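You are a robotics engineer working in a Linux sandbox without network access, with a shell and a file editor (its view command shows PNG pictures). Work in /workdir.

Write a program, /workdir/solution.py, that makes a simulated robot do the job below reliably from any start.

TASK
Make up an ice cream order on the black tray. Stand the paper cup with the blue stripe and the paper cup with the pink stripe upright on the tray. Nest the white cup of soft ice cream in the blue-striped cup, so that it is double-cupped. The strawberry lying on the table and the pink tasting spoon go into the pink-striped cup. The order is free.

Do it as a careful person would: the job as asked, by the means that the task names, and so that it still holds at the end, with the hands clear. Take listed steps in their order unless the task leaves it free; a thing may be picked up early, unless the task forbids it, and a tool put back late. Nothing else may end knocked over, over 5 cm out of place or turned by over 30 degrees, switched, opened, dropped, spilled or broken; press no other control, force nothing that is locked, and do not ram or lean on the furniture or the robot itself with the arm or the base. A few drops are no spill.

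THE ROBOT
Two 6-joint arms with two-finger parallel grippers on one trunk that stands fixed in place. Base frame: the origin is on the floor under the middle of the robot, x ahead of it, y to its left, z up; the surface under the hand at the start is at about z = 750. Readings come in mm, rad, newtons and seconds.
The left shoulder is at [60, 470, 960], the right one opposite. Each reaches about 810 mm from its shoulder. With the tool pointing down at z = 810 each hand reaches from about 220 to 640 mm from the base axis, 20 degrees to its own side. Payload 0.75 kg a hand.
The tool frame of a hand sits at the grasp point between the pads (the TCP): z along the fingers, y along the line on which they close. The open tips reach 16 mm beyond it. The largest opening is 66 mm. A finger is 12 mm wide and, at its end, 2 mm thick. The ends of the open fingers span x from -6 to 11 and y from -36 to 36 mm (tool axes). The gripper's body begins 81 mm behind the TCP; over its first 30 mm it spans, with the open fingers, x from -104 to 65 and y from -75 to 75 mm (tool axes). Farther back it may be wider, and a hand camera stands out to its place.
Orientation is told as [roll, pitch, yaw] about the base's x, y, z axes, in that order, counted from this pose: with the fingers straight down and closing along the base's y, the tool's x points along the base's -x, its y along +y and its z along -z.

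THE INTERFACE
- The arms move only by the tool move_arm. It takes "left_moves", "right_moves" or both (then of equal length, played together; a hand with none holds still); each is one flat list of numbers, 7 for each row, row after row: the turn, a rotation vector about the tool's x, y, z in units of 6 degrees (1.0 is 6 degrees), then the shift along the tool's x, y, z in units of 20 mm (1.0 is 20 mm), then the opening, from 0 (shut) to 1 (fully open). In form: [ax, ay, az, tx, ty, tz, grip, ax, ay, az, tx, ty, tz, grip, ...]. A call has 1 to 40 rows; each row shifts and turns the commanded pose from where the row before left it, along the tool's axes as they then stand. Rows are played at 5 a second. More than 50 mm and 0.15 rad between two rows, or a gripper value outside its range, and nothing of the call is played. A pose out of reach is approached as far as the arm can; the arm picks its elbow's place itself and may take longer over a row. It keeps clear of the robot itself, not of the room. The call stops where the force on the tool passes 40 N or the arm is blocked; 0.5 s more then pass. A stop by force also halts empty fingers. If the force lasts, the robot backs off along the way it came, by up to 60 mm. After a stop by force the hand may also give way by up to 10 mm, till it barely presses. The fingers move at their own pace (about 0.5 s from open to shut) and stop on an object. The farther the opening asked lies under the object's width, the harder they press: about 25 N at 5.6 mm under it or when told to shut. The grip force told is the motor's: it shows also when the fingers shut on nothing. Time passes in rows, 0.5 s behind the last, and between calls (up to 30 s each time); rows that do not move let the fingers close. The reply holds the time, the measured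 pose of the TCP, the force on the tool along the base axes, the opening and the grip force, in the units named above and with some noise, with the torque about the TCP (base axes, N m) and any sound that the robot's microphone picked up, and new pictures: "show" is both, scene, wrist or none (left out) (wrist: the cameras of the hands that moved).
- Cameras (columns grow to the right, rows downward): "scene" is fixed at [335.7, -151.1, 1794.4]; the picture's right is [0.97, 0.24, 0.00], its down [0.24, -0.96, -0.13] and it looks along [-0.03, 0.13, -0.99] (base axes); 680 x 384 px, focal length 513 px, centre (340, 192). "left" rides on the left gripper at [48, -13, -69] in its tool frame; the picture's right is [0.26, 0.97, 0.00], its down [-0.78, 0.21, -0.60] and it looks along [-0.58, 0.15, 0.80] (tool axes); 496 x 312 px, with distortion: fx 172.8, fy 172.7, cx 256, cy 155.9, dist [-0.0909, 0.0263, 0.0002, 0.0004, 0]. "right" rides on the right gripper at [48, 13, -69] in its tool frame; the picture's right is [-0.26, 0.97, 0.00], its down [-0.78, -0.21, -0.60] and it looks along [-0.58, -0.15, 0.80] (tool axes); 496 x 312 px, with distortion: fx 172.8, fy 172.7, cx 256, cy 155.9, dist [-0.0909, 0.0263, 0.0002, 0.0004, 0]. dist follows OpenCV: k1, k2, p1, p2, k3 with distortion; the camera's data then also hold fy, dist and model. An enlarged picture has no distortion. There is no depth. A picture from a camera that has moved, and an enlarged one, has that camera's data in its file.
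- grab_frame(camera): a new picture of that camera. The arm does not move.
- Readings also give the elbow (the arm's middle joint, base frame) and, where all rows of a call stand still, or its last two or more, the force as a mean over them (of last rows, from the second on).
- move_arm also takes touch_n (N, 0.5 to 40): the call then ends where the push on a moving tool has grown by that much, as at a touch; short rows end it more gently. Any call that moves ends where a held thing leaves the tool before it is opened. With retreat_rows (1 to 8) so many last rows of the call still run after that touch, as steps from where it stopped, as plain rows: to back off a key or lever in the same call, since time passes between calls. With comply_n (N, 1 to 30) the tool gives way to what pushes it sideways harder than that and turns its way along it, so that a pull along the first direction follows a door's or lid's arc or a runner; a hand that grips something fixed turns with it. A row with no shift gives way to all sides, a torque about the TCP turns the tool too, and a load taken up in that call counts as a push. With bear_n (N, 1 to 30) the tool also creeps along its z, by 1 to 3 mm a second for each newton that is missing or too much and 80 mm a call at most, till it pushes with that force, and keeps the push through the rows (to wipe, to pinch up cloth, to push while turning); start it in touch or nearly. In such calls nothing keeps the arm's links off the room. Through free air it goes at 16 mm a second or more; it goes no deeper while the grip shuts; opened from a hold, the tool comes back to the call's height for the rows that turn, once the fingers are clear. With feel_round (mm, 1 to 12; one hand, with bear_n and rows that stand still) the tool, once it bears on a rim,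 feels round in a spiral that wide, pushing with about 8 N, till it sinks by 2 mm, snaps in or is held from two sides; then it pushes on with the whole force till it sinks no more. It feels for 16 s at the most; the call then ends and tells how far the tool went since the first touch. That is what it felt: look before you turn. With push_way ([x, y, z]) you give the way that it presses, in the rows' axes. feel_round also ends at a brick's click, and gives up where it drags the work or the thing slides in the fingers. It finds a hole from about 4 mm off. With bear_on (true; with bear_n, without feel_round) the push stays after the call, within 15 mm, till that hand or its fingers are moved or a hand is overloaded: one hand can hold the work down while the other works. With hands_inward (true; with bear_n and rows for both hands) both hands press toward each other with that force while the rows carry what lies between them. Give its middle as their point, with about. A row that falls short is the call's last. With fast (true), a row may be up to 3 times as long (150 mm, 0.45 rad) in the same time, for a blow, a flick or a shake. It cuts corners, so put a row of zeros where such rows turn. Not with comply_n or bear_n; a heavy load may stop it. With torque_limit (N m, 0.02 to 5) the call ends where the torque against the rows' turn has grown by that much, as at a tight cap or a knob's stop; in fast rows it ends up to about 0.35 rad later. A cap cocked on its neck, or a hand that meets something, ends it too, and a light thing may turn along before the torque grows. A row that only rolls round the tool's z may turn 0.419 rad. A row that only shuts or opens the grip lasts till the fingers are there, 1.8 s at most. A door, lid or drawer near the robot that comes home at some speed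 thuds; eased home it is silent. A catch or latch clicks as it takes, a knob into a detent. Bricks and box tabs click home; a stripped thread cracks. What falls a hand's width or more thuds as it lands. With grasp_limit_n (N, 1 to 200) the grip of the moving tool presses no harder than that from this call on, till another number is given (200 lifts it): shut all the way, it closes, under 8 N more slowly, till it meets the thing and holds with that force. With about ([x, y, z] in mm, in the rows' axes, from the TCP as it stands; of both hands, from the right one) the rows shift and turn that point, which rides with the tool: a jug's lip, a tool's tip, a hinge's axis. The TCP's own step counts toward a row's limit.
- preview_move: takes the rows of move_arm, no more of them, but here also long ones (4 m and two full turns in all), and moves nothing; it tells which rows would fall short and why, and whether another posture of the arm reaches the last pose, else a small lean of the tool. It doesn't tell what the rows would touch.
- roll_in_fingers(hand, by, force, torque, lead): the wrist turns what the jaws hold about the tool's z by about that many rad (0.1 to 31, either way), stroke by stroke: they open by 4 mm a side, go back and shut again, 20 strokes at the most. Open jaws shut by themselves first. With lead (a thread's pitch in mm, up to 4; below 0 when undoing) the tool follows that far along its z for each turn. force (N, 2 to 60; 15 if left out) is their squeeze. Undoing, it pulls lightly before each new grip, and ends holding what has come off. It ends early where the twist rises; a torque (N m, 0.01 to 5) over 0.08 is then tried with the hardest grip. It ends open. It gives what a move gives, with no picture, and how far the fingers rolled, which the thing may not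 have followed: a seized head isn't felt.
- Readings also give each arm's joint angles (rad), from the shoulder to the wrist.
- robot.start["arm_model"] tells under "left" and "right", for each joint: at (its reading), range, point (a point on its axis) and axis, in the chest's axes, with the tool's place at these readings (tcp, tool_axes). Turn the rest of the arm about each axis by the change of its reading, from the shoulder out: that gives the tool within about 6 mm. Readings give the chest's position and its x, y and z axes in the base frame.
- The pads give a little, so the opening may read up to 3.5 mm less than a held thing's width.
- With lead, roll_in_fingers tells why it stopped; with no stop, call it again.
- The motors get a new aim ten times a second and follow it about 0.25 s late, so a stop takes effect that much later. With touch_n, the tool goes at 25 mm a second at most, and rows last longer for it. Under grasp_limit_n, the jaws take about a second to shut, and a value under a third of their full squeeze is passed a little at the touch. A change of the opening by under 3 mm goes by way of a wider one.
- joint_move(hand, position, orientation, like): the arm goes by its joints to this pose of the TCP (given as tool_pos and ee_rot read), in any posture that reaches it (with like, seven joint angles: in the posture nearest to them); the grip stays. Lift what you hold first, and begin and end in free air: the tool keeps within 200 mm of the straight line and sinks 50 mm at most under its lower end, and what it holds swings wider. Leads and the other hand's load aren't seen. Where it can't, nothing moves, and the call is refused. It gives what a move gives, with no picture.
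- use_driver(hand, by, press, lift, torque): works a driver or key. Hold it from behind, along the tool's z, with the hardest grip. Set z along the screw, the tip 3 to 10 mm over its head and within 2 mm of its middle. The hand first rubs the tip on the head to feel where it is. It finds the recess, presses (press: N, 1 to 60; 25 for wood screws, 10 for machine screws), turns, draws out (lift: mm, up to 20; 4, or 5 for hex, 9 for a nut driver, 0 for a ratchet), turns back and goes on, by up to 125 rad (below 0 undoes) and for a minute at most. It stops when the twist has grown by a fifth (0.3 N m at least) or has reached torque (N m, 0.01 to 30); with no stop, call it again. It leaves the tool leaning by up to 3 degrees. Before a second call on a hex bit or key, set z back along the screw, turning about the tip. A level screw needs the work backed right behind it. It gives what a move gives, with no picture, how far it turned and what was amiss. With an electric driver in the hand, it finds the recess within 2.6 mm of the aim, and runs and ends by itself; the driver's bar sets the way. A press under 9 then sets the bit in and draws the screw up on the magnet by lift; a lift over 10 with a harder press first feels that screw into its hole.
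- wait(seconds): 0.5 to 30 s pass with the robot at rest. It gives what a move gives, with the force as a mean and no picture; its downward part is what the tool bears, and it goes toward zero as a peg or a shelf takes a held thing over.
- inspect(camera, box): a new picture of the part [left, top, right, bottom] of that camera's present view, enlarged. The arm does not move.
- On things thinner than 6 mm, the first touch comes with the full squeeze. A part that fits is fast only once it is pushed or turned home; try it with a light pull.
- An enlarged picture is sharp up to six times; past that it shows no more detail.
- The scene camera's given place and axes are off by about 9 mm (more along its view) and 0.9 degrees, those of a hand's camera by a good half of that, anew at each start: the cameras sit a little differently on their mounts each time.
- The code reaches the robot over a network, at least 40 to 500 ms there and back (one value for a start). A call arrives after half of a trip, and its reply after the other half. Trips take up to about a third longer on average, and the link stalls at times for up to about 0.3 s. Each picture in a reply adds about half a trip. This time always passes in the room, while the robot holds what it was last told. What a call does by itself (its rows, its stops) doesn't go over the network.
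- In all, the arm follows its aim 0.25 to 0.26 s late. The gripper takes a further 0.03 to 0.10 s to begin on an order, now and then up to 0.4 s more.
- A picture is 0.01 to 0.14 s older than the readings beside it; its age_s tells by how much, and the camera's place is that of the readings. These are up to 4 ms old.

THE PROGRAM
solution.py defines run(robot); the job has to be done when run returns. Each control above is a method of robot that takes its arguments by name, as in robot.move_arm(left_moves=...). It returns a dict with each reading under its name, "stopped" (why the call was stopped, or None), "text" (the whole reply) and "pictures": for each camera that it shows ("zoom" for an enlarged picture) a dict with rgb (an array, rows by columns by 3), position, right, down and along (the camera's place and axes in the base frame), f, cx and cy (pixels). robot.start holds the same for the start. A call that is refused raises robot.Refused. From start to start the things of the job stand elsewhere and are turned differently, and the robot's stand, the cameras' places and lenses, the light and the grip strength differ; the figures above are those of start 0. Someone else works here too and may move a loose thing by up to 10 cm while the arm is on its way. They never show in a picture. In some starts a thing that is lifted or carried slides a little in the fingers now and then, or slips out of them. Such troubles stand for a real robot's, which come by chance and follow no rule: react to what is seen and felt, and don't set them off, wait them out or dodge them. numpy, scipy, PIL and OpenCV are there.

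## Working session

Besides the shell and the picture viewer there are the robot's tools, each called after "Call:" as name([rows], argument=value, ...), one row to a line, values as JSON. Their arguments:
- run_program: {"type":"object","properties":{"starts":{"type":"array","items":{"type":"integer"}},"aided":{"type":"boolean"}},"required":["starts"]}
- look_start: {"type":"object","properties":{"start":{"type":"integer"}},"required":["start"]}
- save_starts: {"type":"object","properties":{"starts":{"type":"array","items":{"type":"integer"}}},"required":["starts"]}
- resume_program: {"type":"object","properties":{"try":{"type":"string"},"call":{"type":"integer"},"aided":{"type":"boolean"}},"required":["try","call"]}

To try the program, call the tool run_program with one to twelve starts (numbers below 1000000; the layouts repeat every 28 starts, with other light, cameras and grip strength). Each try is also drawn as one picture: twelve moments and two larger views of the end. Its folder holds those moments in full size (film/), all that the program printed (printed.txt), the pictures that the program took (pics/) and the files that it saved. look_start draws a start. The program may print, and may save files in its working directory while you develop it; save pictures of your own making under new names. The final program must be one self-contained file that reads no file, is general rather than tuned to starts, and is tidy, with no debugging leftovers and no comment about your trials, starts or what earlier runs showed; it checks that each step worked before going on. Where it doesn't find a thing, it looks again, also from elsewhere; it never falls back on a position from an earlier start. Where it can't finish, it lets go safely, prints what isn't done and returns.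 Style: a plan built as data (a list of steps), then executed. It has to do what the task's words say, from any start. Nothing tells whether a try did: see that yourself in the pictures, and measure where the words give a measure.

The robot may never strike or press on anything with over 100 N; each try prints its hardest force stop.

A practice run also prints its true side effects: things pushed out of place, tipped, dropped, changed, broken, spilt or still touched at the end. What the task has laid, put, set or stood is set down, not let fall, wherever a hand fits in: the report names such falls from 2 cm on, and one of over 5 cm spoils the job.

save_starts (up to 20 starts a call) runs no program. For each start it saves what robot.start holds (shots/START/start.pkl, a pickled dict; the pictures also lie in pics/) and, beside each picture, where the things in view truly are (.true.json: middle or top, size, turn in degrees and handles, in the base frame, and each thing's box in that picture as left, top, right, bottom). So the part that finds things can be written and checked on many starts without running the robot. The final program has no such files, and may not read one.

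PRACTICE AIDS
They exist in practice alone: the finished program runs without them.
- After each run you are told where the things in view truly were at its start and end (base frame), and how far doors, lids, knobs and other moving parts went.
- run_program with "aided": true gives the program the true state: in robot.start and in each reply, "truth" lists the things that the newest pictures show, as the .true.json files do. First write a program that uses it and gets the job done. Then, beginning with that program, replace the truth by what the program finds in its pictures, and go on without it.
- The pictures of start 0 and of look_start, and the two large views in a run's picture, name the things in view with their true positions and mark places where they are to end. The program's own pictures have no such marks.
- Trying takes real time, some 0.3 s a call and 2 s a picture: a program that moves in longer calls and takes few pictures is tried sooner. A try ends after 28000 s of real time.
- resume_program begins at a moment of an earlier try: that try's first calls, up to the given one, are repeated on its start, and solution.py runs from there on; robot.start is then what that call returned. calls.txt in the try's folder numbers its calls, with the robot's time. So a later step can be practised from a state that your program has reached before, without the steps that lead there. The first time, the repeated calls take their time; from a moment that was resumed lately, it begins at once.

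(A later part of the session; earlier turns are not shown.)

```bash
cd /workdir && cat src/g_things.py
```

```text
# A way to hold a thing, in the thing's own frame: the tool's axes, its TCP, and the way back out of the grip.
Grip = namedtuple("Grip", "axes tcp back cost")
# A tool pose, with the offsets from it at which the straight ways in and out begin and end.
Pose = namedtuple("Pose", "tcp axes way_in way_out cost")
# An obstacle: a rounded box that stands on the table.
Block = namedtuple("Block", "x y yaw half_x half_y radius top")

HEADINGS = np.radians(np.arange(0, 360, 10))
CLUTTER = TABLE + 12
LIFT = 32.0


def stacked(items):
    """One tuple of arrays from a list of like tuples."""
    return type(items[0])(*(np.array(column, float) for column in zip(*items)))


def chosen(batch, index):
    return type(batch)(*(column[index] for column in batch))


def grip_at(tips, axes, back, cost):
    return Grip(axes, tips - axes @ TIPS, np.array(back, float), cost)


def poses_for(grip, places, attitudes, way_in=None, way_out=None, cost=0.0):
    """The tool's poses where a gripped thing has these places and attitudes. A way that isn't given is the
    grip's own."""
    def turned(vector):
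        return (attitudes @ vector[..., None])[..., 0]

    tcp = places + turned(grip.tcp)
    ways = (np.broadcast_to(turned(grip.back) if way is None else way, tcp.shape) for way in (way_in, way_out))
    return Pose(tcp, attitudes @ grip.axes, *ways, np.broadcast_to(cost, len(tcp)))


class Thing:
    """Something on the table. `place` is None while it isn't found; `holder` is the thing that it stands
    in or on; `leeway` is how far it may have been moved since it was seen. `slant` is the range of angles
    from the vertical, in degrees, from which it is seen well."""
    height, slant = 0.0, (0, 55)

    def __init__(self, name, place=None):
        self.name, self.place, self.yaw, self.holder, self.leeway = name, place, 0.0, None, 0.0

    def blocks(self):
        return []

    def marks(self):
        """Points that have to be in a picture for the thing to be seen well."""
        return self.place + self.body @ about_z(self.yaw).T

    def picks(self):
        """Every way to pick the thing up: the number of the grip, and the pose, of each."""
        return np.arange(len(self.grips.cost)), poses_for(self.grips, self.place, about_z(self.yaw), None, LIFT * UP, self.grips.cost)

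    def grasp(self, arm, grip):
        arm.fingers(self.shut_width, 6, grasp_limit_n=self.force)

    def grip_now(self, arm):
        """How the hand holds the thing now; None if it doesn't."""
        return arm.grip if self.held_width[0] < arm.opening < self.held_width[1] and arm.squeeze > 1.5 else None

    def placings(self, grip, target, spot):
        """Every way to set the thing down as it was picked up, at a spot in the target's frame."""
        place = target.place + about_z(target.yaw) @ spot + (self.height + 1.5) * UP
        attitudes = about_z(HEADINGS)
        above = CUP_HEIGHT - NESTING + 12 if isinstance(target, Cup) else LIFT - 4
        return poses_for(grip, place, attitudes, above * UP, attitudes @ grip.back + 6 * UP)

    def width_to_let_go(self, opening, target):
        return self.open_width


class Tray(Thing):
    def blocks(self):
        return [Block(*self.place[:2], self.yaw, *TRAY_SIZE, 0, CLUTTER)]

    def carries(self, point):
        return self.place is not None and (np.abs((point - self.place) @ about_z(self.yaw))[:2] < TRAY_SIZE - 10).all()

    def sight(self, view, world, middle, reach):
        score = 0
        if self.place is not None:
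            pose, score = fit_tray(view, np.append(self.place[:2], self.yaw))
        if score < 0.5:
            pose, score = fit_tray(view, guess_tray(view))
            pose[2] = self.yaw + (pose[2] - self.yaw + np.pi / 2) % np.pi - np.pi / 2
        if score >= 0.5:
            self.place, self.yaw = np.append(pose[:2], TRAY_FLOOR), pose[2]
        return score >= 0.5


def cup_grips(table):
    """Grips from the side, below the rim, for rows of the fingers' tilt, their depth under the rim and a cost."""
    return stacked([grip_at([3, 0, 71 - depth], tool_axes(0, np.radians(tilt)), [-48, 0, 0], cost)
                    for tilt, depth, cost in table])


class Cup(Thing):
    """An empty paper cup; its place is the middle of its foot."""
    slant, kind, least_score = (0, 80), "empty", 0.48
    open_width = FULLY_OPEN
    grips = cup_grips([(25, 34, 2.5), (35, 33, 1.0), (45, 32, 0.2), (55, 30, 0.0), (63, 24, 1.0)])
    body = np.vstack([circle(FOOT_RADIUS, 0.0, AROUND), circle(RIM_RADIUS, CUP_HEIGHT, AROUND)])

    def __init__(self, name, place=None, colour=None):
        super().__init__(name, place)
        self.colour, self.spoon_yaw = colour, None

    def blocks(self):
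        x, y, z = self.place
        blocks = [Block(x, y, 0, 0, 0, RIM_RADIUS, z + CUP_HEIGHT)]
        if self.spoon_yaw is not None:
            blocks.append(Block(*(self.place - circle(42, 0, self.spoon_yaw))[:2], 0, 0, 0, 12, z + 104))
        return blocks

    def picks(self):
        numbers, headings = (a.ravel() for a in np.meshgrid(np.arange(len(self.grips.cost)), HEADINGS))
        grips = chosen(self.grips, numbers)
        return numbers, poses_for(grips, self.place, about_z(headings), None, LIFT * UP, grips.cost)

    def grasp(self, arm, grip):
        """Dents the cup by a few millimetres; twice as much would crease it."""
        width = 2 * (FOOT_RADIUS + WALL_SLOPE * (grip.tcp + grip.axes @ TIPS)[2]) - 4.0
        if not arm.fingers(width, 8, grasp_limit_n=7):
            arm.open_to(FULLY_OPEN)
            arm.fingers(width, 8, grasp_limit_n=7)

    def grip_now(self, arm):
        """The squeeze is too light to be felt, so it goes by where the hand camera shows the stripe."""
        view, (tcp, axes) = arm.snapshot(), arm.pose
        heights = np.arange(5.0, 70)[:, None]
        front = circle(FOOT_RADIUS + WALL_SLOPE * heights + 1.5, heights, np.pi + np.linspace(-0.3, 0.3, 7))
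        tint, _ = view.sample(tints(view), tcp + (front - arm.grip.tcp) @ arm.grip.axes @ axes.T)
        stripe = heights[is_stripe(tint, self.colour).mean(1) > 0.5]
        if 5 < len(stripe) < 22 and np.ptp(stripe) < 22:
            grip = arm.grip._replace(tcp=arm.grip.tcp - (stripe.mean() - STRIPE_HEIGHT) * UP)
            return grip if (grip.tcp + grip.axes @ TIPS)[2] < 60 else None
        return None

    def sightings(self, view, middle, reach, z, kind=None):
        return [cup for cup in find_cups(view, middle[:2], reach, z, kind or self.kind) if cup[1] > self.least_score]

    def shows_in_place(self, view):
        foot, score = fit_cup(Edges(view, 0.9, 0.12), self.place, self.kind, 1.2)
        return score > 0.45 and np.linalg.norm(foot - self.place) < 5.5

    def sight(self, view, world, middle, reach):
        if world["white cup"].holder is self:
            return world["white cup"].sight(view, world, middle, reach)
        others = [cup.place for cup in world.cups() if cup is not self]
        for within in sorted({min(reach, 20), reach}):
            for foot, _ in self.sightings(view, middle, within, world.floor_at(middle)):
                colour = stripe_colour(view, foot) or self.colour
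                if all(np.linalg.norm((foot - other)[:2]) > 55 for other in others) and self.colour in (None, colour):
                    self.stand_at(foot, world)
                    self.colour = colour
                    return True
        return False

    def stand_at(self, foot, world):
        self.place, self.holder = np.append(foot[:2], world.floor_at(foot)), world.base_at(foot)


class IceCream(Cup):
    """The white cup of soft ice cream."""
    slant, kind, least_score = (32, 80), "full", 0.36
    shut_width, held_width, force = 57.0, (57.5, 65), 12
    grips = cup_grips([(35, 22, 3.0), (45, 22, 0.7), (55, 22, 0.0), (63, 22, 0.7)])
    grasp, grip_now = Thing.grasp, Thing.grip_now

    def blocks(self):
        x, y, z = self.place
        return [Block(x, y, 0, 0, 0, RIM_RADIUS, z + 82), Block(x, y, 0, 0, 0, 22, z + 108)]

    def sight(self, view, world, middle, reach):
        floor = world.floor_at(middle)
        found = [(score, foot, False) for foot, score in self.sightings(view, middle, reach, floor)]
        found += [(score + 0.2, foot, True) for foot, score in self.sightings(view, middle, reach, floor, "double")
                  if stripe_colour(view, foot) == "blue"]
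        if found:
            _, foot, nested = max(found, key=lambda cup: cup[0])
            self.stand_at(foot, world)
            if nested:
                world["blue cup"].stand_at(foot, world)
                self.place, self.holder = self.place + NESTING * UP, world["blue cup"]
        return bool(found)


class Loose(Thing):
    """A thing that lies on the table and is to go into the pink cup."""
    stalk = None

    @property
    def slant(self):
        return (0, 25) if isinstance(self.holder, Cup) else (0, 50)

    def marks(self):
        return self.holder.marks() if isinstance(self.holder, Cup) else super().marks()

    def blocks(self):
        if isinstance(self.holder, Cup):
            return []
        half = np.abs(self.body).max(0)
        return [Block(*self.place[:2], self.yaw, half[0] - half[1], 0, half[1], self.place[2] + half[2])]

    def sight(self, view, world, middle, reach):
        mask = colour_mask(view, self.colour)
        for cup in world.cups():
            mask &= ~view.covered_by(cup.place + cup.body * [1.08, 1.08, 1])
        for place, yaw, misfit in find_shapes(view, mask, self.body, self.height, world.floor_at, self.tolerance, self.stalk):
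            if misfit < 1 and (np.abs(place - middle)[:2] < reach).all():
                self.place, self.yaw, self.holder = place, yaw, world.base_at(place)
                return True
        cup = world["pink cup"]
        if cup.place is not None and area_in_cup(view, cup.place, self.colour) > self.least_area:
            self.place, self.holder = cup.place, cup
            return True
        return False

    def shows_in_place(self, view):
        inner = self.place + 0.7 * (self.marks() - self.place)
        coloured, seen = view.sample(colour_mask(view, self.colour).astype(np.float32), inner[None])
        return seen.mean() > 0.15 and coloured[seen].mean() > 0.55

    def placings(self, grip, target, spot):
        return self.into(grip, target) if isinstance(target, Cup) else super().placings(grip, target, spot)

    def width_to_let_go(self, opening, target):
        return opening + self.slack if isinstance(target, Cup) else self.open_width


class Spoon(Loose):
    """The pink tasting spoon; its x runs toward the bowl."""
    colour, height, tolerance, least_area = "pink", 3.0, 2.5, 70
    open_width, held_width, force, slack = 26.0, (3.5, 13), 15, 13
    body = np.vstack([circle(1, 0, AROUND) * [16.5, 12.5, 0] + [37.5, 0, 1], [[-54, -4.5, 0], [-54, 4.5, 0]],
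                      [[x, 0, 0] for x in (-30, -10, 10)]])
    grips = stacked([grip_at([-31, 0, 4.8 * np.sin(lean) - 4.5], axes, -40 * axes[:, 2], cost + 0.1 * spin + 45 * roll ** 2)
                     for lean, cost in zip(np.radians([0, 12, 25, 35]), (0.8, 0.2, 0.0, 0.6)) for spin in (0, np.pi)
                     for roll in np.radians([0, -10, 10, -18, 18]) for axes in [turn([roll, 0, 0]) @ tool_axes(0, lean, spin)]])

    def picks(self):
        """The fingers stop short of the table, and feel for it as they shut."""
        numbers, poses = super().picks()
        short = 4 + self.open_width / 2 * np.abs(poses.axes[:, 2, 1:2])
        return numbers, poses._replace(tcp=poses.tcp - short * poses.axes[..., 2])

    def grasp(self, arm, grip):
        arm.pinch_up([self.open_width, 14, 0], self.force)

    def sight(self, view, world, middle, reach):
        found, cup = super().sight(view, world, middle, reach), world["pink cup"]
        if found and self.holder is cup:
            yaws = np.radians(np.arange(0, 360, 4))
            handles = cup.place + circle(np.array([-27, -31, -35, -39]), np.array([60, 67, 74, 81]), yaws[:, None])
            pink = cv2.GaussianBlur(colour_mask(view, "pink").astype(np.float32), (0, 0), 1.5)
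            cup.spoon_yaw = yaws[share_of(view, pink, handles).argmax()]
        return found

    def into(self, grip, cup):
        """Bowl down, just over the cup's floor, with the handle about to lean on the rim."""
        headings, leans = (a.ravel() for a in np.meshgrid(HEADINGS, np.radians([23, 32])))
        attitudes = about_z(headings) @ about_y(np.pi / 2 - leans)
        end = cup.place + circle(63 * np.tan(leans) - 27.5, 9.0, headings)
        return poses_for(grip, end - 54 * attitudes[..., 0], attitudes, 78 * UP, cost=3 * (leans - leans.min()))


def berry_grips():
    """Grips about the strawberry's widest part from all sides above it, as long as both tips clear the table."""
    grips = []
    for tilt in np.radians([0, 12, 20, 26, 31, 36, 45, 55]):
        for heading in AROUND if tilt else [0]:
            along = tool_axes(heading, tilt)[:, 2]
            across = np.cross(along, [1, 0, 0]) / np.linalg.norm(along[1:])
            for twist in np.radians([0, 20, -20, 40, -40, 180, 200, 160, 220, 140]):
                axes = np.column_stack([np.cross(across, along), across, along]) @ about_z(twist)
                if abs(axes[2, 1]) < 0.46:
                    cost = 1.2 * tilt ** 2 + 7 * axes[2, 1] ** 2 + 7 * axes[0, 1] ** 2
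                    grips.append(grip_at([-1, 0, 0] + 4.5 * along, axes, -45 * along, cost))
    return stacked(grips)


class Strawberry(Loose):
    """Its x runs from its tip to its stalk, and its place is the middle of its widest part."""
    colour, height, tolerance, least_area = "red", 15.0, 1.8, 90
    open_width, shut_width, held_width, force, slack = 46.0, 0.0, (22, 43), 6, 5
    body = np.vstack([circle(radius, along, AROUND)[:, [2, 0, 1]] * [1, 1, 0.9] for along, radius in (
        (11, 8), (9, 12.5), (5, 16), (0, 17), (-8, 14.5), (-16, 9.5), (-22, 5), (-25, 1))]) @ about_y(-0.3).T
    stalk = circle(4.0, 12.0, AROUND[::3])[:, [2, 0, 1]] @ about_y(-0.3).T
    grips = berry_grips()

    def into(self, grip, cup):
        """As deep as the fingers fit into the cup, with a spoon's handle between them."""
        headings, tilts, spins = (a.ravel() for a in np.meshgrid(HEADINGS, np.radians([0, 12, 22]), [0, np.pi]))
        axes = tool_axes(headings, tilts, spins)
        outline = (self.body - grip.tcp) @ grip.axes - TIPS
        off_middle = np.clip((outline[:, 0].min() + outline[:, 0].max()) / 2, -4, 4)
        depth = 14 - 1.1 * max(np.ptp(outline[:, 1]) - 34, 0)
        tcp = cup.place + 71 * UP + axes @ ([-off_middle, 0, depth] - TIPS)
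        cost = 8 * tilts ** 2 + (0 if cup.spoon_yaw is None else 5 * np.sin(headings - cup.spoon_yaw) ** 4)
        return Pose(tcp, axes, -50 * axes[..., 2], -50 * axes[..., 2], cost)


class World(dict):
    """What is known of the things of the job, by name, and of the other cups that stand about."""

    def __init__(self):
        things = [Thing("table", TABLE * UP), Tray("tray"), Cup("pink cup", colour="pink"), Cup("blue cup", colour="blue"),
                  IceCream("white cup"), Spoon("spoon"), Strawberry("strawberry")]
        super().__init__((thing.name, thing) for thing in things)
        self.other_cups = []

    def found(self):
        return [thing for thing in [*self.values(), *self.other_cups] if thing.place is not None]

    def missing(self):
        return [thing for thing in self.values() if thing.place is None]

    def cups(self):
        return [thing for thing in self.found() if isinstance(thing, Cup)]

    def base_at(self, point):
        return self["tray"] if self["tray"].carries(np.append(point[:2], 0)) else self["table"]

    def floor_at(self, point):
        return self.base_at(point).place[2]

    def blocks(self, but=()):
        """The obstacles, without those things and what is in them."""
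        cups = [thing for thing in but if isinstance(thing, Cup)]
        return [block._replace(radius=block.radius + thing.leeway) for thing in self.found()
                if thing not in but and thing.holder not in cups for block in thing.blocks()]

    def note_move(self, thing, target, grip, pick, placing):
        """Notes where a thing and what is in it are after it was carried from one pose to another."""
        before, after = pick.axes @ grip.axes.T, placing.axes @ grip.axes.T
        place, yaw = placing.tcp - after @ grip.tcp, np.arctan2(after[1, 0], after[0, 0])
        for content in self.found():
            if content.holder is thing:
                content.place = content.place + place - thing.place
        if isinstance(thing, Cup) and thing.spoon_yaw is not None:
            thing.spoon_yaw += yaw - np.arctan2(before[1, 0], before[0, 0])
        if isinstance(thing, Spoon) and isinstance(target, Cup):
            target.spoon_yaw = yaw
        thing.place, thing.yaw, thing.holder = place, yaw, target

    def take_in(self, view):
        """Searches a whole picture for all that isn't found yet."""
        middle, reach = np.array([520.0, 0, TABLE]), 620
        if self["tray"].place is None:
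            self["tray"].sight(view, self, middle, reach)
        if self["white cup"].place is None:
            self["white cup"].sight(view, self, middle, reach)
        for foot, _ in Cup("cup").sightings(view, middle, reach, TABLE):
            if all(np.linalg.norm((foot - cup.place)[:2]) > 55 for cup in self.cups()):
                self.other_cups.append(Cup("cup", colour=stripe_colour(view, foot)))
                self.other_cups[-1].stand_at(foot, self)
        self.name_cups()
        for thing in self.missing():
            if isinstance(thing, Loose):
                thing.sight(view, self, middle, reach)

    def name_cups(self):
        for cup in [cup for cup in self.other_cups if cup.colour]:
            named = self[cup.colour + " cup"]
            if named.place is None:
                named.stand_at(cup.place, self)
                self.other_cups.remove(cup)
```

```bash
cd /workdir && cat src/h_plan.py
```

```text
JOINTS_LOW = np.array([-2.2, -1.7, 0.55, -2.95, 0.2, -2.95])
JOINTS_HIGH = np.array([2.2, 1.17, 2.8, 2.95, 2.1, 2.95])
FLAT_THINGS = Block(0, 0, 0, 2000, 2000, 0, CLUTTER)


def fixtures(arm):
    """The plate that the arms stand on, and their feet."""
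    x, y, _ = arm.shift
    return [Block(x - 100, y, 0, 276, 620, 0, 837)] + [Block(*(shoulder[:2] + [x, y]), 0, 0, 0, radius, top)
                                                       for shoulder in SHOULDER.values() for radius, top in ((105, 880), (70, 1040))]


def clearance(points, blocks):
    """The least distance, up to 60 mm, from each set of points (..., M, 3) to the blocks."""
    least = np.full(points.shape[:-2], 60.0)
    low, high = points.reshape(-1, 3).min(0) - 60, points.reshape(-1, 3).max(0) + 60
    for block in blocks:
        size = np.hypot(block.half_x, block.half_y) + block.radius
        if block.top > low[2] and (block[:2] > low[:2] - size).all() and (block[:2] < high[:2] + size).all():
            flat = np.abs((points[..., :2] - block[:2]) @ about_z(block.yaw)[:2, :2]) - (block.half_x, block.half_y)
            beside = np.hypot(*np.moveaxis(np.maximum(flat, 0), -1, 0)) + np.minimum(flat.max(-1), 0) - block.radius
            above = points[..., 2] - block.top
            distance = np.where(np.minimum(beside, above) > 0, np.hypot(beside, above), np.maximum(beside, above))
            least = np.minimum(least, distance.min(-1))
    return least


def carried(points, tcp, axes):
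    """Points of the tool frame at each of the poses."""
    return tcp[..., None, :] + points @ np.swapaxes(axes, -1, -2)


def posture_cost(q):
    """Grows toward the joints' ends and toward full stretch; infinite beyond them."""
    margin = np.minimum(q - JOINTS_LOW, JOINTS_HIGH - q)
    cost = (np.maximum(1 - margin[..., 3:] / 0.3, 0) ** 2).sum(-1) + (np.maximum(stretch(q) - 515, 0) / 30) ** 2
    return np.where((margin > 0).all(-1) & (stretch(q) < 589), cost + 0.1 * np.abs(q[..., 3]), np.inf)


def pose_costs(world, arm, poses, width, moving=None, near=None, load=np.zeros((0, 3)), slack=0.0):
    """What speaks against each pose and its ways in and out: the posture, and how close the hand comes to
    things. Fingers and load may come close to the things in `near`, and then to the table as well. Poses
    that are worse than the best by more than `slack` may be left infinite."""
    stops = poses.tcp + np.array([0 * poses.tcp, poses.way_in, poses.way_out])
    costs = poses.cost + posture_cost(arm.joints(stops, poses.axes)).max(0)
    fingers = finger_points(width).reshape(-1, 3)
    everything = world.blocks([moving]) + fixtures(arm) + [FLAT_THINGS]
    others = everything if near is None else world.blocks([moving, *near]) + fixtures(arm)
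    result = np.full(len(costs), np.inf)
    order = np.argsort(costs)[:np.isfinite(costs).sum()]
    for part in (order[k:k + 16] for k in range(0, len(order), 16)):
        if costs[part[0]] > result.min() + slack:
            break
        at, axes = stops[:, part], poses.axes[part]
        room = np.minimum(clearance(carried(HAND_BODY, at, axes), everything), clearance(carried(fingers, at, axes), others)).min(0)
        if len(load):
            room = np.minimum(room, clearance(carried(load, at[:2], axes), others).min(0))
        result[part] = np.where(room > 5, costs[part] + (np.maximum(26 - room, 0) / 10) ** 2, np.inf)
    return result


def from_here(arm, poses, weight):
    """The poses, each dearer by how far the joints have to turn to get there."""
    turning = np.abs(arm.joints(poses.tcp, poses.axes) - arm.q).max(-1)
    return poses._replace(cost=poses.cost + weight * np.nan_to_num(turning))


def way_through(arm, corners, goal):
    """Poses along five corners, one a row. The tool turns between the second and the fourth as its joints
    would, except that a cup stays upright, and it is drawn in where the arm would be too stretched."""
    spin = 1.3 * max(angle_between(arm.pose[1], forward(arm.side, goal)[1]), np.abs(goal - arm.q)[3:].max())
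    corners = np.column_stack([corners, [0, 0, 0.5, 1, 1]])
    rows = []
    for a, b in zip(corners, corners[1:]):
        count = max(np.linalg.norm(b[:3] - a[:3]) / (15 if arm.held else 24), (b[3] - a[3]) * spin / 0.12)
        rows += list(np.linspace(a, b, int(count) + 2)[int(a[3] == 0.5 or count < 0.5):])
    tcp, share = np.split(np.array(rows), [3], axis=1)
    axes = forward(arm.side, arm.q + share * (goal - arm.q))[1]
    if isinstance(arm.held, Cup):
        axes = turn(turning_onto(axes @ arm.grip.axes[2], UP)) @ axes
    wrist = tcp - arm.shift - HAND * axes[..., 2] - SHOULDER[arm.side]
    allowed = np.sqrt(np.maximum(max(545, stretch(arm.q), stretch(goal)) ** 2 - wrist[:, 2:] ** 2, 0))
    tcp[:, :2] -= wrist[:, :2] * np.maximum(1 - allowed / np.linalg.norm(wrist[:, :2], axis=1, keepdims=True), 0)
    return tcp, axes


def route(world, arm, tcp, axes):
    """Joint angles, one a row, of a way to a pose that keeps clear of everything: low with something in
    the hand, so that it can't fall far, and over everything with an empty hand."""
    here, goal = arm.pose[0], arm.joints(tcp, axes)
    points = np.vstack([HAND_BODY, *finger_points(arm.opening), arm.load()])
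    blocks = world.blocks([arm.held]) + fixtures(arm) + [FLAT_THINGS]
    distance, (low, high) = np.linalg.norm((tcp - here)[:2]), sorted((here[2], tcp[2]))
    aside = np.cross(UP, tcp - here) / max(distance, 1)
    liked = low if arm.held else (low + high) / 2 if distance < 130 else max((low + high) / 2, TABLE + 160)
    options = [(height, swerve) for height in {low, liked, *(high + np.array([0, 15, 35, 60, 90, 125, 165]))}
               for swerve in (0, -40, 40, -90, 90, -150, 150)] * bool(np.isfinite(goal).all())
    best = -12, None
    for height, swerve in sorted(options, key=lambda option: abs(option[0] - liked) * (4 if arm.held else 2) + abs(option[1])):
        rise = height if height >= high else low
        corners = [here, [*here[:2], max(here[2], rise)], np.append((here + tcp)[:2] / 2, height) + swerve * aside,
                   [*tcp[:2], max(tcp[2], rise)], tcp]
        if not arm.held and height < high and distance >= 130:
            corners[1][2], corners[3][2] = max(here[2], height), max(tcp[2], height)
        way = way_through(arm, np.array(corners), goal)
        q = arm.joints(*way)
        if (q > JOINTS_LOW - 0.08).all() and (q < JOINTS_HIGH + 0.04).all() and np.abs(np.diff(q, axis=0)).max() < 0.3:
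            room = clearance(carried(points, *way), blocks)
            needed = [room[k] - 3 + 0.12 * np.linalg.norm(way[0] - way[0][k], axis=1) for k in (0, -1)]
            spare = (room - np.minimum(np.min(needed, 0), 19)).min()
            if spare >= 0:
                return q
            best = max(best, (spare, q), key=lambda option: option[0])
    if best[1] is None:
        raise Trouble(f"the {arm.side} arm finds no free way to {np.round(tcp)}")
    return best[1]


def share_shown(arm, marks, tcp, axes):
    """The share of the marks that the hand camera shows from each pose."""
    local = ((marks - tcp[:, None]) @ axes - arm.mount[0]) @ arm.mount[1]
    free = cv2.erode(arm.open_view(), np.ones((9, 9), np.uint8), borderValue=0)
    shown = cv2.remap(free, arm.camera.pixels_of_local(local).astype(np.float32), None, cv2.INTER_NEAREST)
    return (shown * (local[..., 2] > 0.3 * np.linalg.norm(local, axis=-1))).mean(1)


def vantage(world, arm, thing, tcp, axes, slant, least_distance):
    """A pose near the given one from which the hand camera sees the whole of a thing, or None."""
    marks = thing.marks()[::2]
    slants, azimuths, distances = (a.ravel() for a in np.meshgrid(
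        np.radians(np.arange(slant[0], slant[1] + 1, 8)), AROUND, least_distance + np.array([0, 35, 75, 125, 190])))
    cameras = marks.mean(0) + distances[:, None] * circle(np.sin(slants), np.cos(slants), azimuths)
    sight_lines = marks[::3, None] + np.linspace(0.1, 0.8, 8)[:, None] * (cameras[:, None, None] - marks[::3, None])
    blocks = world.blocks([thing, thing.holder, arm.held, world["tray"]]) + fixtures(arm)
    costs = distances / 150 + (np.maximum(slants - 1, 0) / 0.3) ** 2
    costs += 5 * (clearance(sight_lines, blocks) < 0).mean(1)
    options = []
    for share in [0] if isinstance(arm.held, Cup) else [0, 0.5, 1]:
        for yaw in (0, -0.5, 0.5, -1.2, 1.2):
            there = about_z(yaw) @ turn(share * turning_onto(axes[:, 2], -UP)) @ axes
            places = cameras - there @ arm.mount[0]
            hidden = 1 - share_shown(arm, marks, places, there)
            cost = costs + 15 * hidden + np.linalg.norm(places - tcp, axis=1) / 70 + 1.5 * angle_between(there, axes)
            options += [Pose(places[k], there, np.zeros(3), np.zeros(3), cost[k]) for k in np.nonzero(hidden < 0.25)[0]]
    if options:
        costs = pose_costs(world, arm, stacked(options), arm.opening, arm.held, load=arm.load())
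        return options[costs.argmin()] if costs.min() < np.inf else None


# A step of the plan: that arm moves the thing to a spot in the target's frame.
Step = namedtuple("Step", "side thing target spot")
Choice = namedtuple("Choice", "cost pose grip placing", defaults=(None, None, None))


def best_placing(world, arm, step, grip, weight=0.0):
    thing, target = world[step.thing], world[step.target]
    poses = from_here(arm, thing.placings(grip, target, step.spot), weight)
    load = (thing.body - grip.tcp) @ grip.axes
    costs = pose_costs(world, arm, poses, thing.open_width, thing, [target, target.holder], load)
    return Choice(costs.min(), chosen(poses, costs.argmin()))


def best_pick(world, arm, step, weight=0.0):
    """The cheapest way to pick a thing up from which the step can be finished."""
    thing = world[step.thing]
    numbers, poses = thing.picks()
    costs = pose_costs(world, arm, from_here(arm, poses, weight), thing.open_width, near=[thing, thing.holder], slack=5)
    best, tried = Choice(np.inf), set()
    for k in np.argsort(costs):
        if costs[k] >= best.cost or len(tried) == 20:
            break
        if numbers[k] not in tried:
            tried.add(numbers[k])
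            grip = chosen(thing.grips, numbers[k])
            placing = best_placing(world, arm, step, grip)
            if costs[k] + placing.cost < best.cost:
                best = Choice(costs[k] + placing.cost, chosen(poses, k), grip, placing.pose)
    return best


JOBS = {"spoon": "pink cup", "strawberry": "pink cup", "pink cup": "tray", "blue cup": "tray", "white cup": "blue cup"}
ASIDE = "pink cup aside"
ORDERS = [order for pink in (["spoon", "strawberry", "pink cup"], ["spoon", "pink cup", "strawberry"],
                             ["pink cup", "spoon", "strawberry"], [ASIDE, "spoon", "strawberry", "pink cup"])
          for order in (pink + ["blue cup", "white cup"], ["blue cup", "white cup"] + pink)]
TRAY_SPOTS = [np.array([along, across, 0.0]) for along in (-65, 65) for across in (0, -20, 20)]
UNDONE = 1000.0


def jobs_left(world):
    return [name for name, target in JOBS.items() if world[name].place is None or world[name].holder is not world[target]]


def free_spots(world, thing, middle):
    """Spots on the table with room for a thing, the best first."""
    spots = level_grid((300, -330), (541, 331), 0.0, 30.0).reshape(-1, 3)
    room = clearance(spots[:, None] + TABLE * UP + circle(RIM_RADIUS, 0.0, AROUND), world.blocks([thing]))
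    costs = np.linalg.norm(spots[:, :2] - middle[:2], axis=1) - 5 * room
    return [spots[k] for k in np.argsort(costs) if room[k] > 15]


def cheapest(world, arms, steps):
    """The cheapest of some steps: its cost, a list with it, and the world after it."""
    choices = [(best_pick(world, arms[step.side], step), step) for step in steps]
    choice, step = min(choices, key=lambda pair: pair[0].cost, default=(Choice(np.inf), None))
    if choice.cost == np.inf:
        return UNDONE, [], world
    world = copy.deepcopy(world)
    world.note_move(world[step.thing], world[step.target], choice.grip, choice.pose, choice.placing)
    return choice.cost, [step], world


def plan_job(world, arms, job, spots):
    """Cost, steps and outcome of one job. What no arm can do alone, one puts between the arms for the other."""
    name = "pink cup" if job == ASIDE else job
    if world[name].place is None or world[JOBS[name]].place is None:
        return UNDONE, [], world
    direct = [Step(side, name, JOBS[name], spots.get(name, NESTING * UP)) for side in arms]
    cost, steps, outcome = cheapest(world, arms, direct * (job != ASIDE))
    if steps:
        return cost, steps, outcome
    between = free_spots(world, world[name], np.array([370, 0]))[:1]
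    cost, steps, outcome = cheapest(world, arms, [Step(side, name, "table", spot) for spot in between for side in arms])
    more, further, outcome = cheapest(outcome, arms, direct) if steps and job != ASIDE else (0, [], outcome)
    return (cost + more + 5, steps + further, outcome) if cost + more < UNDONE else (UNDONE, [], world)


def tray_arrangements(world, arms):
    """Pairs of spots on the tray for the two cups, those that the arms reach most easily first."""
    def cost(thing, spot):
        if world["tray"].place is None or thing.place is None:
            return 0
        poses = thing.placings(chosen(thing.grips, -2), world["tray"], spot)
        return abs(spot[1]) / 60 + min(UNDONE, *(posture_cost(arm.joints(poses.tcp, poses.axes)).min() + max(
            SIGN[side] * thing.place[1] / 50, 0) for side, arm in arms.items()))

    pairs = [{"pink cup": pink, "blue cup": blue} for pink in TRAY_SPOTS for blue in TRAY_SPOTS if pink[0] != blue[0]]
    return sorted(pairs, key=lambda spots: sum(cost(world[name], spots.get(name, spots["blue cup"]))
                                               for name in ("pink cup", "blue cup", "white cup")))


def build_plan(world, arms, jobs):
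    """The list of steps that does as many of the jobs as can be done, in the easiest order."""
    plans = []
    for spots in tray_arrangements(world, arms)[:9]:
        known = {(): (0.0, [], world)}
        for rank, order in enumerate(ORDERS):
            order = tuple(job for job in order if job in jobs or job == ASIDE and "pink cup" in jobs)
            for k, job in enumerate(order):
                if order[:k + 1] not in known:
                    cost, steps, state = known[order[:k]]
                    more, further, state = plan_job(state, arms, job, spots)
                    known[order[:k + 1]] = cost + more, steps + further, state
            plans.append((known[order][0] + 0.3 * rank, known[order][1]))
            if plans[-1][0] < 1.5 * len(jobs):
                return plans[-1][1]
        if min(cost for cost, _ in plans) < 4 * len(jobs):
            break
    return min(plans, key=lambda plan: plan[0])[1]
```

```bash
cd /workdir && cat src/i_work.py; echo ------; cat dev.py; echo ------; cat exp1.py
```

```text
# Poses for the left hand, mirrored for the right: x, y, z and the heading in which its camera looks.
PARKED = (300, 500, 1050, -0.3)
OVERLOOKS = [(270, 300, 960, -0.65), (470, 260, 970, -0.5), (300, 130, 970, 0.3), (330, 400, 970, 0.2)]
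MOVED, MOVED_AT_MOST = 8.0, 100.0


def mirrored(side, station):
    x, y, z, heading = station
    return np.array([x, -SIGN[side] * y, z]), tool_axes(-SIGN[side] * heading, 0)


class Worker:
    """Looks over the table and carries out steps, one arm at a time, with the other one parked."""

    def __init__(self, robot):
        self.robot, self.world, self.stripe_offset = robot, World(), None
        self.arms = {side: Arm(robot, side) for side in SIGN}
        self.busy = self.way_back = None

    def travel(self, arm, tcp, axes):
        arm.follow(route(self.world, arm, tcp, axes))

    def take_turn(self, arm):
        """Parks every arm but this one."""
        for other in self.arms.values():
            if other.command is None:
                other.jump(*mirrored(other.side, PARKED))
            elif other is self.busy and other is not arm:
                self.travel(other, *mirrored(other.side, PARKED))
        self.busy = arm

    def scene(self):
        """A picture from the scene camera, with its true pose and without the parts that an arm hides."""
        view = View(self.robot.grab_frame(camera="scene")["pictures"]["scene"])
        for arm in self.arms.values():
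            for body in arm.bodies():
                view.usable[view.covered_by(body)] = 0
        offset = level_by_stripes(view, np.array([500.0, 0]), np.array([350, 600]), 0.015, 10)
        if self.stripe_offset is None:
            self.stripe_offset = offset
        elif offset is not None:
            view.place[0] += stripe_slip(self.stripe_offset - offset)
        return view

    def enlarged(self, view, point):
        """The scene camera's view of a point and its surroundings, five times as large."""
        size = np.array(view.rgb.shape[1::-1])
        corner = np.clip(view.pixels(point) - size / 10, 0, size * 0.8)
        zoom = View(self.robot.inspect(camera="scene", box=np.append(corner, corner + size / 5).astype(int).tolist())["pictures"]["zoom"])
        zoom.place, zoom.axes = view.place, view.axes
        return zoom

    def look_at(self, arm, thing, tcp, axes, slant=None):
        """Finds a thing anew with the hand camera, from near a pose and else from farther off. Till then
        the hand keeps clear of wherever the thing may have been moved to."""
        for distance in (130, 230, 320):
            thing.leeway = MOVED_AT_MOST * (thing.holder is self.world["table"] or not arm.held and isinstance(thing, Cup))
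            try:
                pose = vantage(self.world, arm, thing, tcp, axes, slant or thing.slant, distance)
                if pose:
                    self.travel(arm, pose.tcp, pose.axes)
            finally:
                thing.leeway = 0.0
            if pose and thing.sight(arm.look(self.stripe_offset), self.world, thing.place, MOVED_AT_MOST + 15):
                return True
        return False

    def glance(self, but):
        """Notes from the scene camera where the things on the table are now."""
        view, world = self.scene(), self.world
        for thing in world.values():
            if thing.place is not None and thing is not but and thing.holder is world["table"]:
                thing.sight(view, world, thing.place, MOVED_AT_MOST + 15)

    def align(self, arm, view):
        """Brings the arm's y, which the stripes don't tell, into line with that of the cups already found."""
        for kind in ("empty", "full"):
            misses = [cup.place[1] - foot[1] for cup in self.world.cups() if cup.kind == kind and view.grain(cup.place) < 4.5
                      for foot, _ in cup.sightings(view, cup.place, 22, cup.place[2])[:1] if abs(cup.place[0] - foot[0]) < 8]
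            if misses:
                arm.shift[1] += np.median(misses)
                view.place[1] += np.median(misses)
                return

    def survey(self):
        """Finds all things afresh: with the scene camera, then with the hand cameras from more and more places."""
        self.take_turn(None)
        self.world = world = World()
        view = self.scene()
        world.take_in(view)
        berry = world["strawberry"]
        if berry.place is not None and not isinstance(berry.holder, Cup):
            berry.sight(self.enlarged(view, berry.place), world, berry.place, 30)
        for number, station in enumerate(OVERLOOKS):
            for arm in self.arms.values():
                if world.missing() or not arm.sightings:
                    self.take_turn(arm)
                    self.travel(arm, *mirrored(arm.side, station))
                    view = arm.look(self.stripe_offset)
                    self.align(arm, view)
                    if number:
                        world.take_in(view)
                    self.look_closer(arm, view, 650 if number else 480)

    def look_closer(self, arm, view, farthest):
        """Tells the cups on this arm's side apart by their stripes, and looks into the pink one."""
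        world = self.world
        cups = [cup for cup in [*world.other_cups, world["white cup"]]
                if cup.place is not None and 0 <= -SIGN[arm.side] * cup.place[1] < farthest]
        for cup in sorted(cups, key=lambda cup: (isinstance(cup, IceCream), abs(cup.place[1]))):
            if world["blue cup"].place is None or world["pink cup"].place is None and cup.kind == "empty":
                if not (view.grain(cup.place) < 2.5 and cup.sight(view, world, cup.place, 20) and cup.colour):
                    self.look_at(arm, cup, *arm.pose, slant=(40, 56))
                world.name_cups()
        pink, unseen = world["pink cup"], [thing for thing in world.missing() if isinstance(thing, Loose)]
        if unseen and pink.place is not None and SIGN[arm.side] * pink.place[1] < 60:
            if self.look_at(arm, pink, *arm.pose, slant=(0, 24)):
                view = arm.look(self.stripe_offset)
                for thing in unseen:
                    thing.sight(view, world, pink.place, 300)

    def in_place(self, arm, thing):
        """Takes a last look at a thing, from where the hand is about to go in."""
        if isinstance(thing, Tray):
            place = thing.place
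            return thing.sight(self.scene(), self.world, place, 0) and np.linalg.norm(thing.place - place) < MOVED
        return thing is self.world["table"] or thing.shows_in_place(arm.look(self.stripe_offset))

    def close_in(self, arm, thing, choose):
        """Goes in to the pose at a thing that `choose` finds best. It looks on the way, and goes back to look
        again if the last look doesn't show the thing in its place."""
        def choice():
            result = choose()
            if result.cost == np.inf:
                raise Trouble(f"the {arm.side} hand can't get at the {thing.name}")
            return result, result.pose

        for attempt in range(4):
            (best, pose), before, unmoved = choice(), thing.place, False
            if isinstance(thing, (Cup, Loose)):
                if not self.look_at(arm, thing, pose.tcp + pose.way_in, pose.axes):
                    raise Trouble(f"the {thing.name} is no longer where it was")
                (best, pose), unmoved = choice(), attempt and np.linalg.norm(thing.place - before) < MOVED
            grip = arm.grip
            self.travel(arm, pose.tcp + pose.way_in, pose.axes)
            arm.settle(pose.tcp + pose.way_in, pose.axes, 3, 2)
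            if self.in_place(arm, thing) or unmoved:
                self.check_hold(arm)
                tcp = pose.tcp + (pose.axes @ ((arm.grip.tcp - grip.tcp) @ grip.axes) if arm.held else 0)
                self.way_back = pose.tcp + pose.way_in, pose.axes
                arm.line(tcp, pose.axes, 9)
                arm.settle(tcp, pose.axes, 1.5, 3)
                return best._replace(pose=pose._replace(tcp=tcp))
        raise Trouble(f"the {thing.name} can't be seen in its place")

    def go_out(self, arm, pose):
        self.way_back = pose.tcp + pose.way_out, pose.axes
        arm.line(*self.way_back, 10)
        arm.settle(*self.way_back, 6, 2)
        self.way_back = None

    def carry_out(self, step):
        world, arm = self.world, self.arms[step.side]
        thing, target = world[step.thing], world[step.target]
        self.take_turn(arm)
        arm.open_to(thing.open_width)
        pick = self.close_in(arm, thing, lambda: best_pick(world, arm, step, 0.7))
        thing.grasp(arm, pick.grip)
        arm.held, arm.grip = thing, pick.grip
        self.go_out(arm, pick.pose)
        self.check_hold(arm)
        self.glance(but=thing)
        placing = self.put_down(arm, step)
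        world.note_move(thing, target, arm.grip, pick.pose, placing)
        if not (self.look_at(arm, thing, *arm.pose) and thing.holder is target):
            raise Trouble(f"the {thing.name} didn't end up where it should")

    def check_hold(self, arm):
        if arm.held and not arm.holds():
            raise Trouble(f"the {arm.held.name} isn't in the {arm.side} hand")

    def put_down(self, arm, step):
        thing, target = arm.held, self.world[step.target]
        pose = self.close_in(arm, target, lambda: best_placing(self.world, arm, step, arm.grip, 0.7)).pose
        arm.held = None
        arm.open_to(thing.width_to_let_go(arm.opening, target))
        self.go_out(arm, pose)
        return pose

    def set_aside(self, arm):
        """Backs out, and sets down on the table what the hand still holds."""
        if arm.held and not arm.holds():
            arm.held = None
        if not arm.held:
            arm.open_to(arm.opening + 10)
        if self.way_back:
            way_back, self.way_back = self.way_back, None
            arm.line(*way_back, 10)
        if arm.held:
            for spot in free_spots(self.world, arm.held, arm.pose[0]):
                step = Step(arm.side, arm.held.name, "table", spot)
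                if best_placing(self.world, arm, step, arm.grip).cost < 8:
                    self.put_down(arm, step)
                    break

    def let_go(self):
        """After trouble: frees the hand and raises it clear."""
        arm = self.busy
        for _ in range(3 if arm else 0):
            try:
                self.set_aside(arm)
                tcp, axes = arm.pose
                return arm.line(np.append(tcp[:2], max(tcp[2], TABLE + 150)), axes, 15)
            except Trouble as trouble:
                print(f"While letting go: {trouble}.")


def run(robot):
    worker, failures = Worker(robot), Counter()
    for _ in range(12):
        step = None
        try:
            worker.survey()
            plan = build_plan(worker.world, worker.arms, [job for job in jobs_left(worker.world) if failures[job] < 4])
            if not plan:
                break
            for step in plan:
                worker.carry_out(step)
        except Trouble as trouble:
            print(f"Trying again: {trouble}.")
            failures[step and step.thing] += 1
            worker.let_go()
    worker.take_turn(None)
    for job in jobs_left(worker.world):
        print(f"Not done: the {job} is not in its place ({JOBS[job]}).")
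------


# ---- development logging ----
import pickle, time, traceback
np.set_printoptions(precision=1, suppress=True, linewidth=220)
import builtins
LOGFILE = open("log.txt", "w")
def print(*a, **k):
    builtins.print(*a, file=LOGFILE, flush=True)
    if a and str(a[0]).startswith(("Trying", "Not done", "While", "wall")): builtins.print(*a)
D = dict(views=[], last=None, n=0, truth=[], log=[])
NAMES = {'blue cup': 'blue striped paper cup', 'pink cup': 'pink striped paper cup', 'white cup': 'small white ice cream cup', 'strawberry': 'strawberry', 'tray': 'serving tray', 'spoon': 'tasting spoon'}
def truth_of(name, near=None):
    c = [t for t in D['truth'] if t['name'] == NAMES.get(name) or name == 'cup' and 'cup' in t['name']]
    if name == 'spoon' and near is None: near = np.array([300, 0, 750])
    if near is not None: c.sort(key=lambda t: np.linalg.norm(np.array(t['centre'][:2]) - near[:2]))
    return c[0] if c else None
class Logged:
    def __init__(s, r): s._r = r; s.start = r.start; s.Refused = r.Refused
    def __getattr__(s, n):
        f = getattr(s._r, n)
        def g(**k):
            rep = f(**k); D['n'] += 1; D['last'] = rep
            if rep.get('pictures'): D['truth'] = rep.get('truth', [])
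            if rep.get('stopped'): print('   !! call', D['n'], n, rep['stopped'][:200])
            for line in rep['text'].split('\n'):
                if 'sound' in line or 'heard' in line or 'thud' in line: print('   !! call', D['n'], line[:200])
            D['log'].append((n, k, {a: b for a, b in rep.items() if a not in ('pictures', 'arm_model')}))
            return rep
        return g
def keep(v, name, **k):
    v.number = len(D['views']); D['views'].append(dict(view={a: b for a, b in v.__dict__.items() if a != 'tints'}, truth=D['truth'], name=f"{len(D['views'])} c{D['n']} {name}", **k))
def patch(cls, name):
    old = getattr(cls, name)
    def deco(f):
        setattr(cls, name, lambda *a, **k: f(old, *a, **k))
    return deco
@patch(Arm, 'look')
def _(old, arm, off):
    n = len(arm.sightings); before = arm.pose[0]; v = old(arm, off)
    keep(v, arm.side, pose=arm.pose, opening=arm.opening, mount=arm.mount, held=arm.held and arm.held.name, grip=arm.held and tuple(arm.grip))
    msg = f"  [{v.number} c{D['n']}] {arm.side} look at tcp {arm.pose[0]} " + (f"corr {arm.pose[0]-before}" if len(arm.sightings) > n else 'NOT LEVELLED')
    if arm.held:
        t = truth_of(arm.held.name, arm.pose[0]); att = arm.pose[1] @ arm.grip.axes.T
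        mid = arm.pose[0] - att @ arm.grip.tcp + att[:, 2] * {'white cup': 54, 'spoon': 0, 'strawberry': 0}.get(arm.held.name, 35.5)
        if t: msg += f" | held {arm.held.name} model-true {mid - t['centre']} tilt {t['tilt']} op {arm.opening} sq {arm.squeeze}"
    print(msg); return v
@patch(Arm, 'holds')
def _(old, arm):
    before = arm.grip; D['snap'] = None; r = old(arm)
    if D['snap'] is None and arm.held.name != 'x': arm.snapshot()
    t = truth_of(arm.held.name, arm.pose[0]); att = arm.pose[1] @ arm.grip.axes.T
    mid = arm.pose[0] - att @ arm.grip.tcp + att[:, 2] * {'white cup': 54, 'spoon': 0, 'strawberry': 0}.get(arm.held.name, 35.5)
    print(f"  [{D['snap'].number} c{D['n']}] holds {arm.held.name}: {r} refit {arm.grip.tcp - before.tcp} turn {np.degrees(angle_between(arm.grip.axes, before.axes)):.0f} op {arm.opening} sq {arm.squeeze} tcp {arm.pose[0]}" + (f" model-true {mid - t['centre']} tilt {t['tilt']} vs {np.degrees(np.arccos(att[2, 2])):.0f}" if t else ''))
    return r
@patch(Arm, 'snapshot')
def _(old, arm):
    v = D['snap'] = old(arm); keep(v, arm.side + ' snap', pose=arm.pose, opening=arm.opening, mount=arm.mount, held=arm.held and arm.held.name, grip=arm.held and tuple(arm.grip)); return v
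@patch(Arm, 'pinch_up')
def _(old, arm, *a):
    n = len(D['log']); p = arm.pose[0] - arm.read_pose[0]; print('    pinch from', arm.pose[0]); old(arm, *a)
    for _, k, r in D['log'][n:]: print('       ', r[arm.side + '_tool_pos'] + p, 'F', r[arm.side + '_contact_force'], 'op', r[arm.side + '_opening'], r[arm.side + '_gripper_force'], 't', r['clock'])
@patch(Worker, 'scene')
def _(old, w):
    v = old(w); keep(v, 'scene'); print(f"  [{v.number} c{D['n']}] scene, offset", w.stripe_offset); return v
@patch(Worker, 'enlarged')
def _(old, w, view, point):
    v = old(w, view, point); keep(v, 'zoom'); return v
def logged_sight(old, thing, view, world, middle, reach):
    D['score'] = None; before = thing.place; ok = old(thing, view, world, middle, reach)
    t = truth_of(thing.name, thing.place); msg = f"      {thing.name}: " + ('found' if ok else 'NOT FOUND') + f" {D['score']}"
    if ok: msg += f" {thing.place} in {thing.holder and thing.holder.name} {getattr(thing, 'colour', '') if thing.name == 'cup' else ''}" + ('' if before is None else f" moved {np.linalg.norm(thing.place - before):.1f}")
    if ok and t and not isinstance(thing.holder, Cup) or ok and t and isinstance(thing, Cup):
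        msg += f" err {(thing.place - t['centre'])[:2]}"
        if not isinstance(thing, Cup): msg += f" yaw err {(np.degrees(thing.yaw) - t['yaw'] + 90 * isinstance(thing, Tray) + 180) % 360 - 180:.0f}"
    if t and (not ok or t['tilt'] > 3 or isinstance(thing.holder, Cup)): msg += f" true {t['centre']} tilt {t['tilt']} z {t['foot_top_z']}"
    print(msg); return ok
for c in (Tray, Cup, IceCream, Loose): patch(c, 'sight')(logged_sight)
_find_cups, _find_shapes, _fit_tray, _area = find_cups, find_shapes, fit_tray, area_in_cup
def find_cups(*a):
    r = _find_cups(*a); D['score'] = [round(float(c[1]), 2) for c in r[:3]]; return r
def find_shapes(*a):
    r = _find_shapes(*a); D['score'] = [round(float(c[2]), 2) for c in r[:3]]; return r
def fit_tray(*a):
    r = _fit_tray(*a); D['score'] = round(float(r[1]), 2); return r
def area_in_cup(*a):
    r = _area(*a); D['score'] = (D['score'], int(r)); return r
@patch(Worker, 'carry_out')
def _(old, w, step):
    print(f"STEP {step.side} {step.thing} -> {step.target} {step.spot} (call {D['n']}, t {D['last'].get('clock')})"); return old(w, step)
@patch(Worker, 'survey')
def _(old, w):
    print(f"SURVEY (call {D['n']})"); old(w); print('   missing', [t.name for t in w.world.missing()], 'left', jobs_left(w.world), 'others', [c.place[:2] for c in w.world.other_cups], 'shift', [a.shift for a in w.arms.values()])
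@patch(Arm, 'fingers')
def _(old, arm, width, rows=3, **k):
    r = old(arm, width, rows, **k); tilt = np.degrees(np.arccos(-arm.pose[1][2, 2]))
    print(f"    c{D['n']} fingers {width:.0f}: opening {arm.opening} squeeze {arm.squeeze} tcp {arm.pose[0]} tilt {tilt:.0f} stretch {stretch(arm.q):.0f}"); return r
@patch(Arm, 'settle')
def _(old, arm, tcp, axes, tol, tries):
    e = arm.pose[0] - tcp; old(arm, tcp, axes, tol, tries)
    if np.linalg.norm(arm.pose[0] - tcp) > 1.5 * tol or np.linalg.norm(e) > 7: print(f"    c{D['n']} settle({tol}) {e} -> {arm.pose[0] - tcp}")
_fit_cup = fit_cup
def fit_cup(*a):
    r = _fit_cup(*a); D['fit'] = (r[0] - a[1], round(float(r[1]), 2)); return r
@patch(Worker, 'in_place')
def _(old, w, arm, thing):
    D['fit'] = None; r = old(w, arm, thing); t = truth_of(thing.name, thing.place)
    print(f"      in place {thing.name}: {r} {D['fit']}", t and (thing.place - t['centre'])[:2]); return r
_run = run
def run(robot):
    t = time.time()
    for side in SIGN:
        if side not in robot.start.setdefault('pictures', {}): robot.start['pictures'].update(robot.grab_frame(camera=side)['pictures'])
    try: _run(Logged(robot))
    finally:
        pickle.dump(D['views'], open('views.pkl', 'wb')); pickle.dump(D['log'], open('log.pkl', 'wb')); print('wall', round(time.time() - t), 'calls', D['n'])
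------

def run(robot):
    w = Worker(robot); w.take_turn(None); view = w.scene(); world = w.world; world.take_in(view)
    arm = w.arms['right']; w.take_turn(arm); w.travel(arm, *mirrored('right', OVERLOOKS[0])); v = arm.look(w.stripe_offset); w.align(arm, v)
    cup = min(world.cups(), key=lambda c: np.linalg.norm(c.place[:2] - [299, 8]))
    def say(tag):
        r = robot.grab_frame(camera='right'); t = [x for x in r['truth'] if 'blue' in x['name']]
        snd = [l for l in arm.reply['text'].split('\n') if 'sound' in l or 'crack' in l]
        print(tag, 'op', arm.opening, arm.squeeze, np.round(arm.pose[0]), arm.reply['stopped'], [(x['centre'], x['tilt']) for x in t], snd, flush=True)
    for heading, limit, tilt in ((-np.pi / 2, 6, 0), (-np.pi / 2, 15, 0), (-np.pi / 2, 200, 0.5)):
        arm.open_to(24)
        w.look_at(arm, cup, cup.place + [0, -30, 130], tool_axes(0, 0), slant=(0, 50))
        axes = turn([0.149, 0, 0]) @ tool_axes(0, tilt)
        tips = cup.place + [0, -(FOOT_RADIUS + WALL_SLOPE * 54), 54]
        tcp = tips - axes @ TIPS
        w.travel(arm, tcp + 45 * UP, axes); arm.look(w.stripe_offset); arm.line(tcp, axes, 9); arm.settle(tcp, axes, 1.5, 3); say('in')
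        arm.fingers(0, 6, grasp_limit_n=limit); say('shut')
        arm.line(tcp + 32 * UP, axes, 10); say('up')
        arm.line(tcp + [40, -80, 32], axes, 15); say('side')
        arm.line(tcp + [0, 0, 32], axes, 15); say('back')
        arm.line(tcp + 1.5 * UP, axes, 9); arm.settle(tcp + 1.5 * UP, axes, 1.5, 3); say('down')
        arm.open_to(24); say('open'); arm.line(tcp + 45 * UP, axes, 10); say('out')
```

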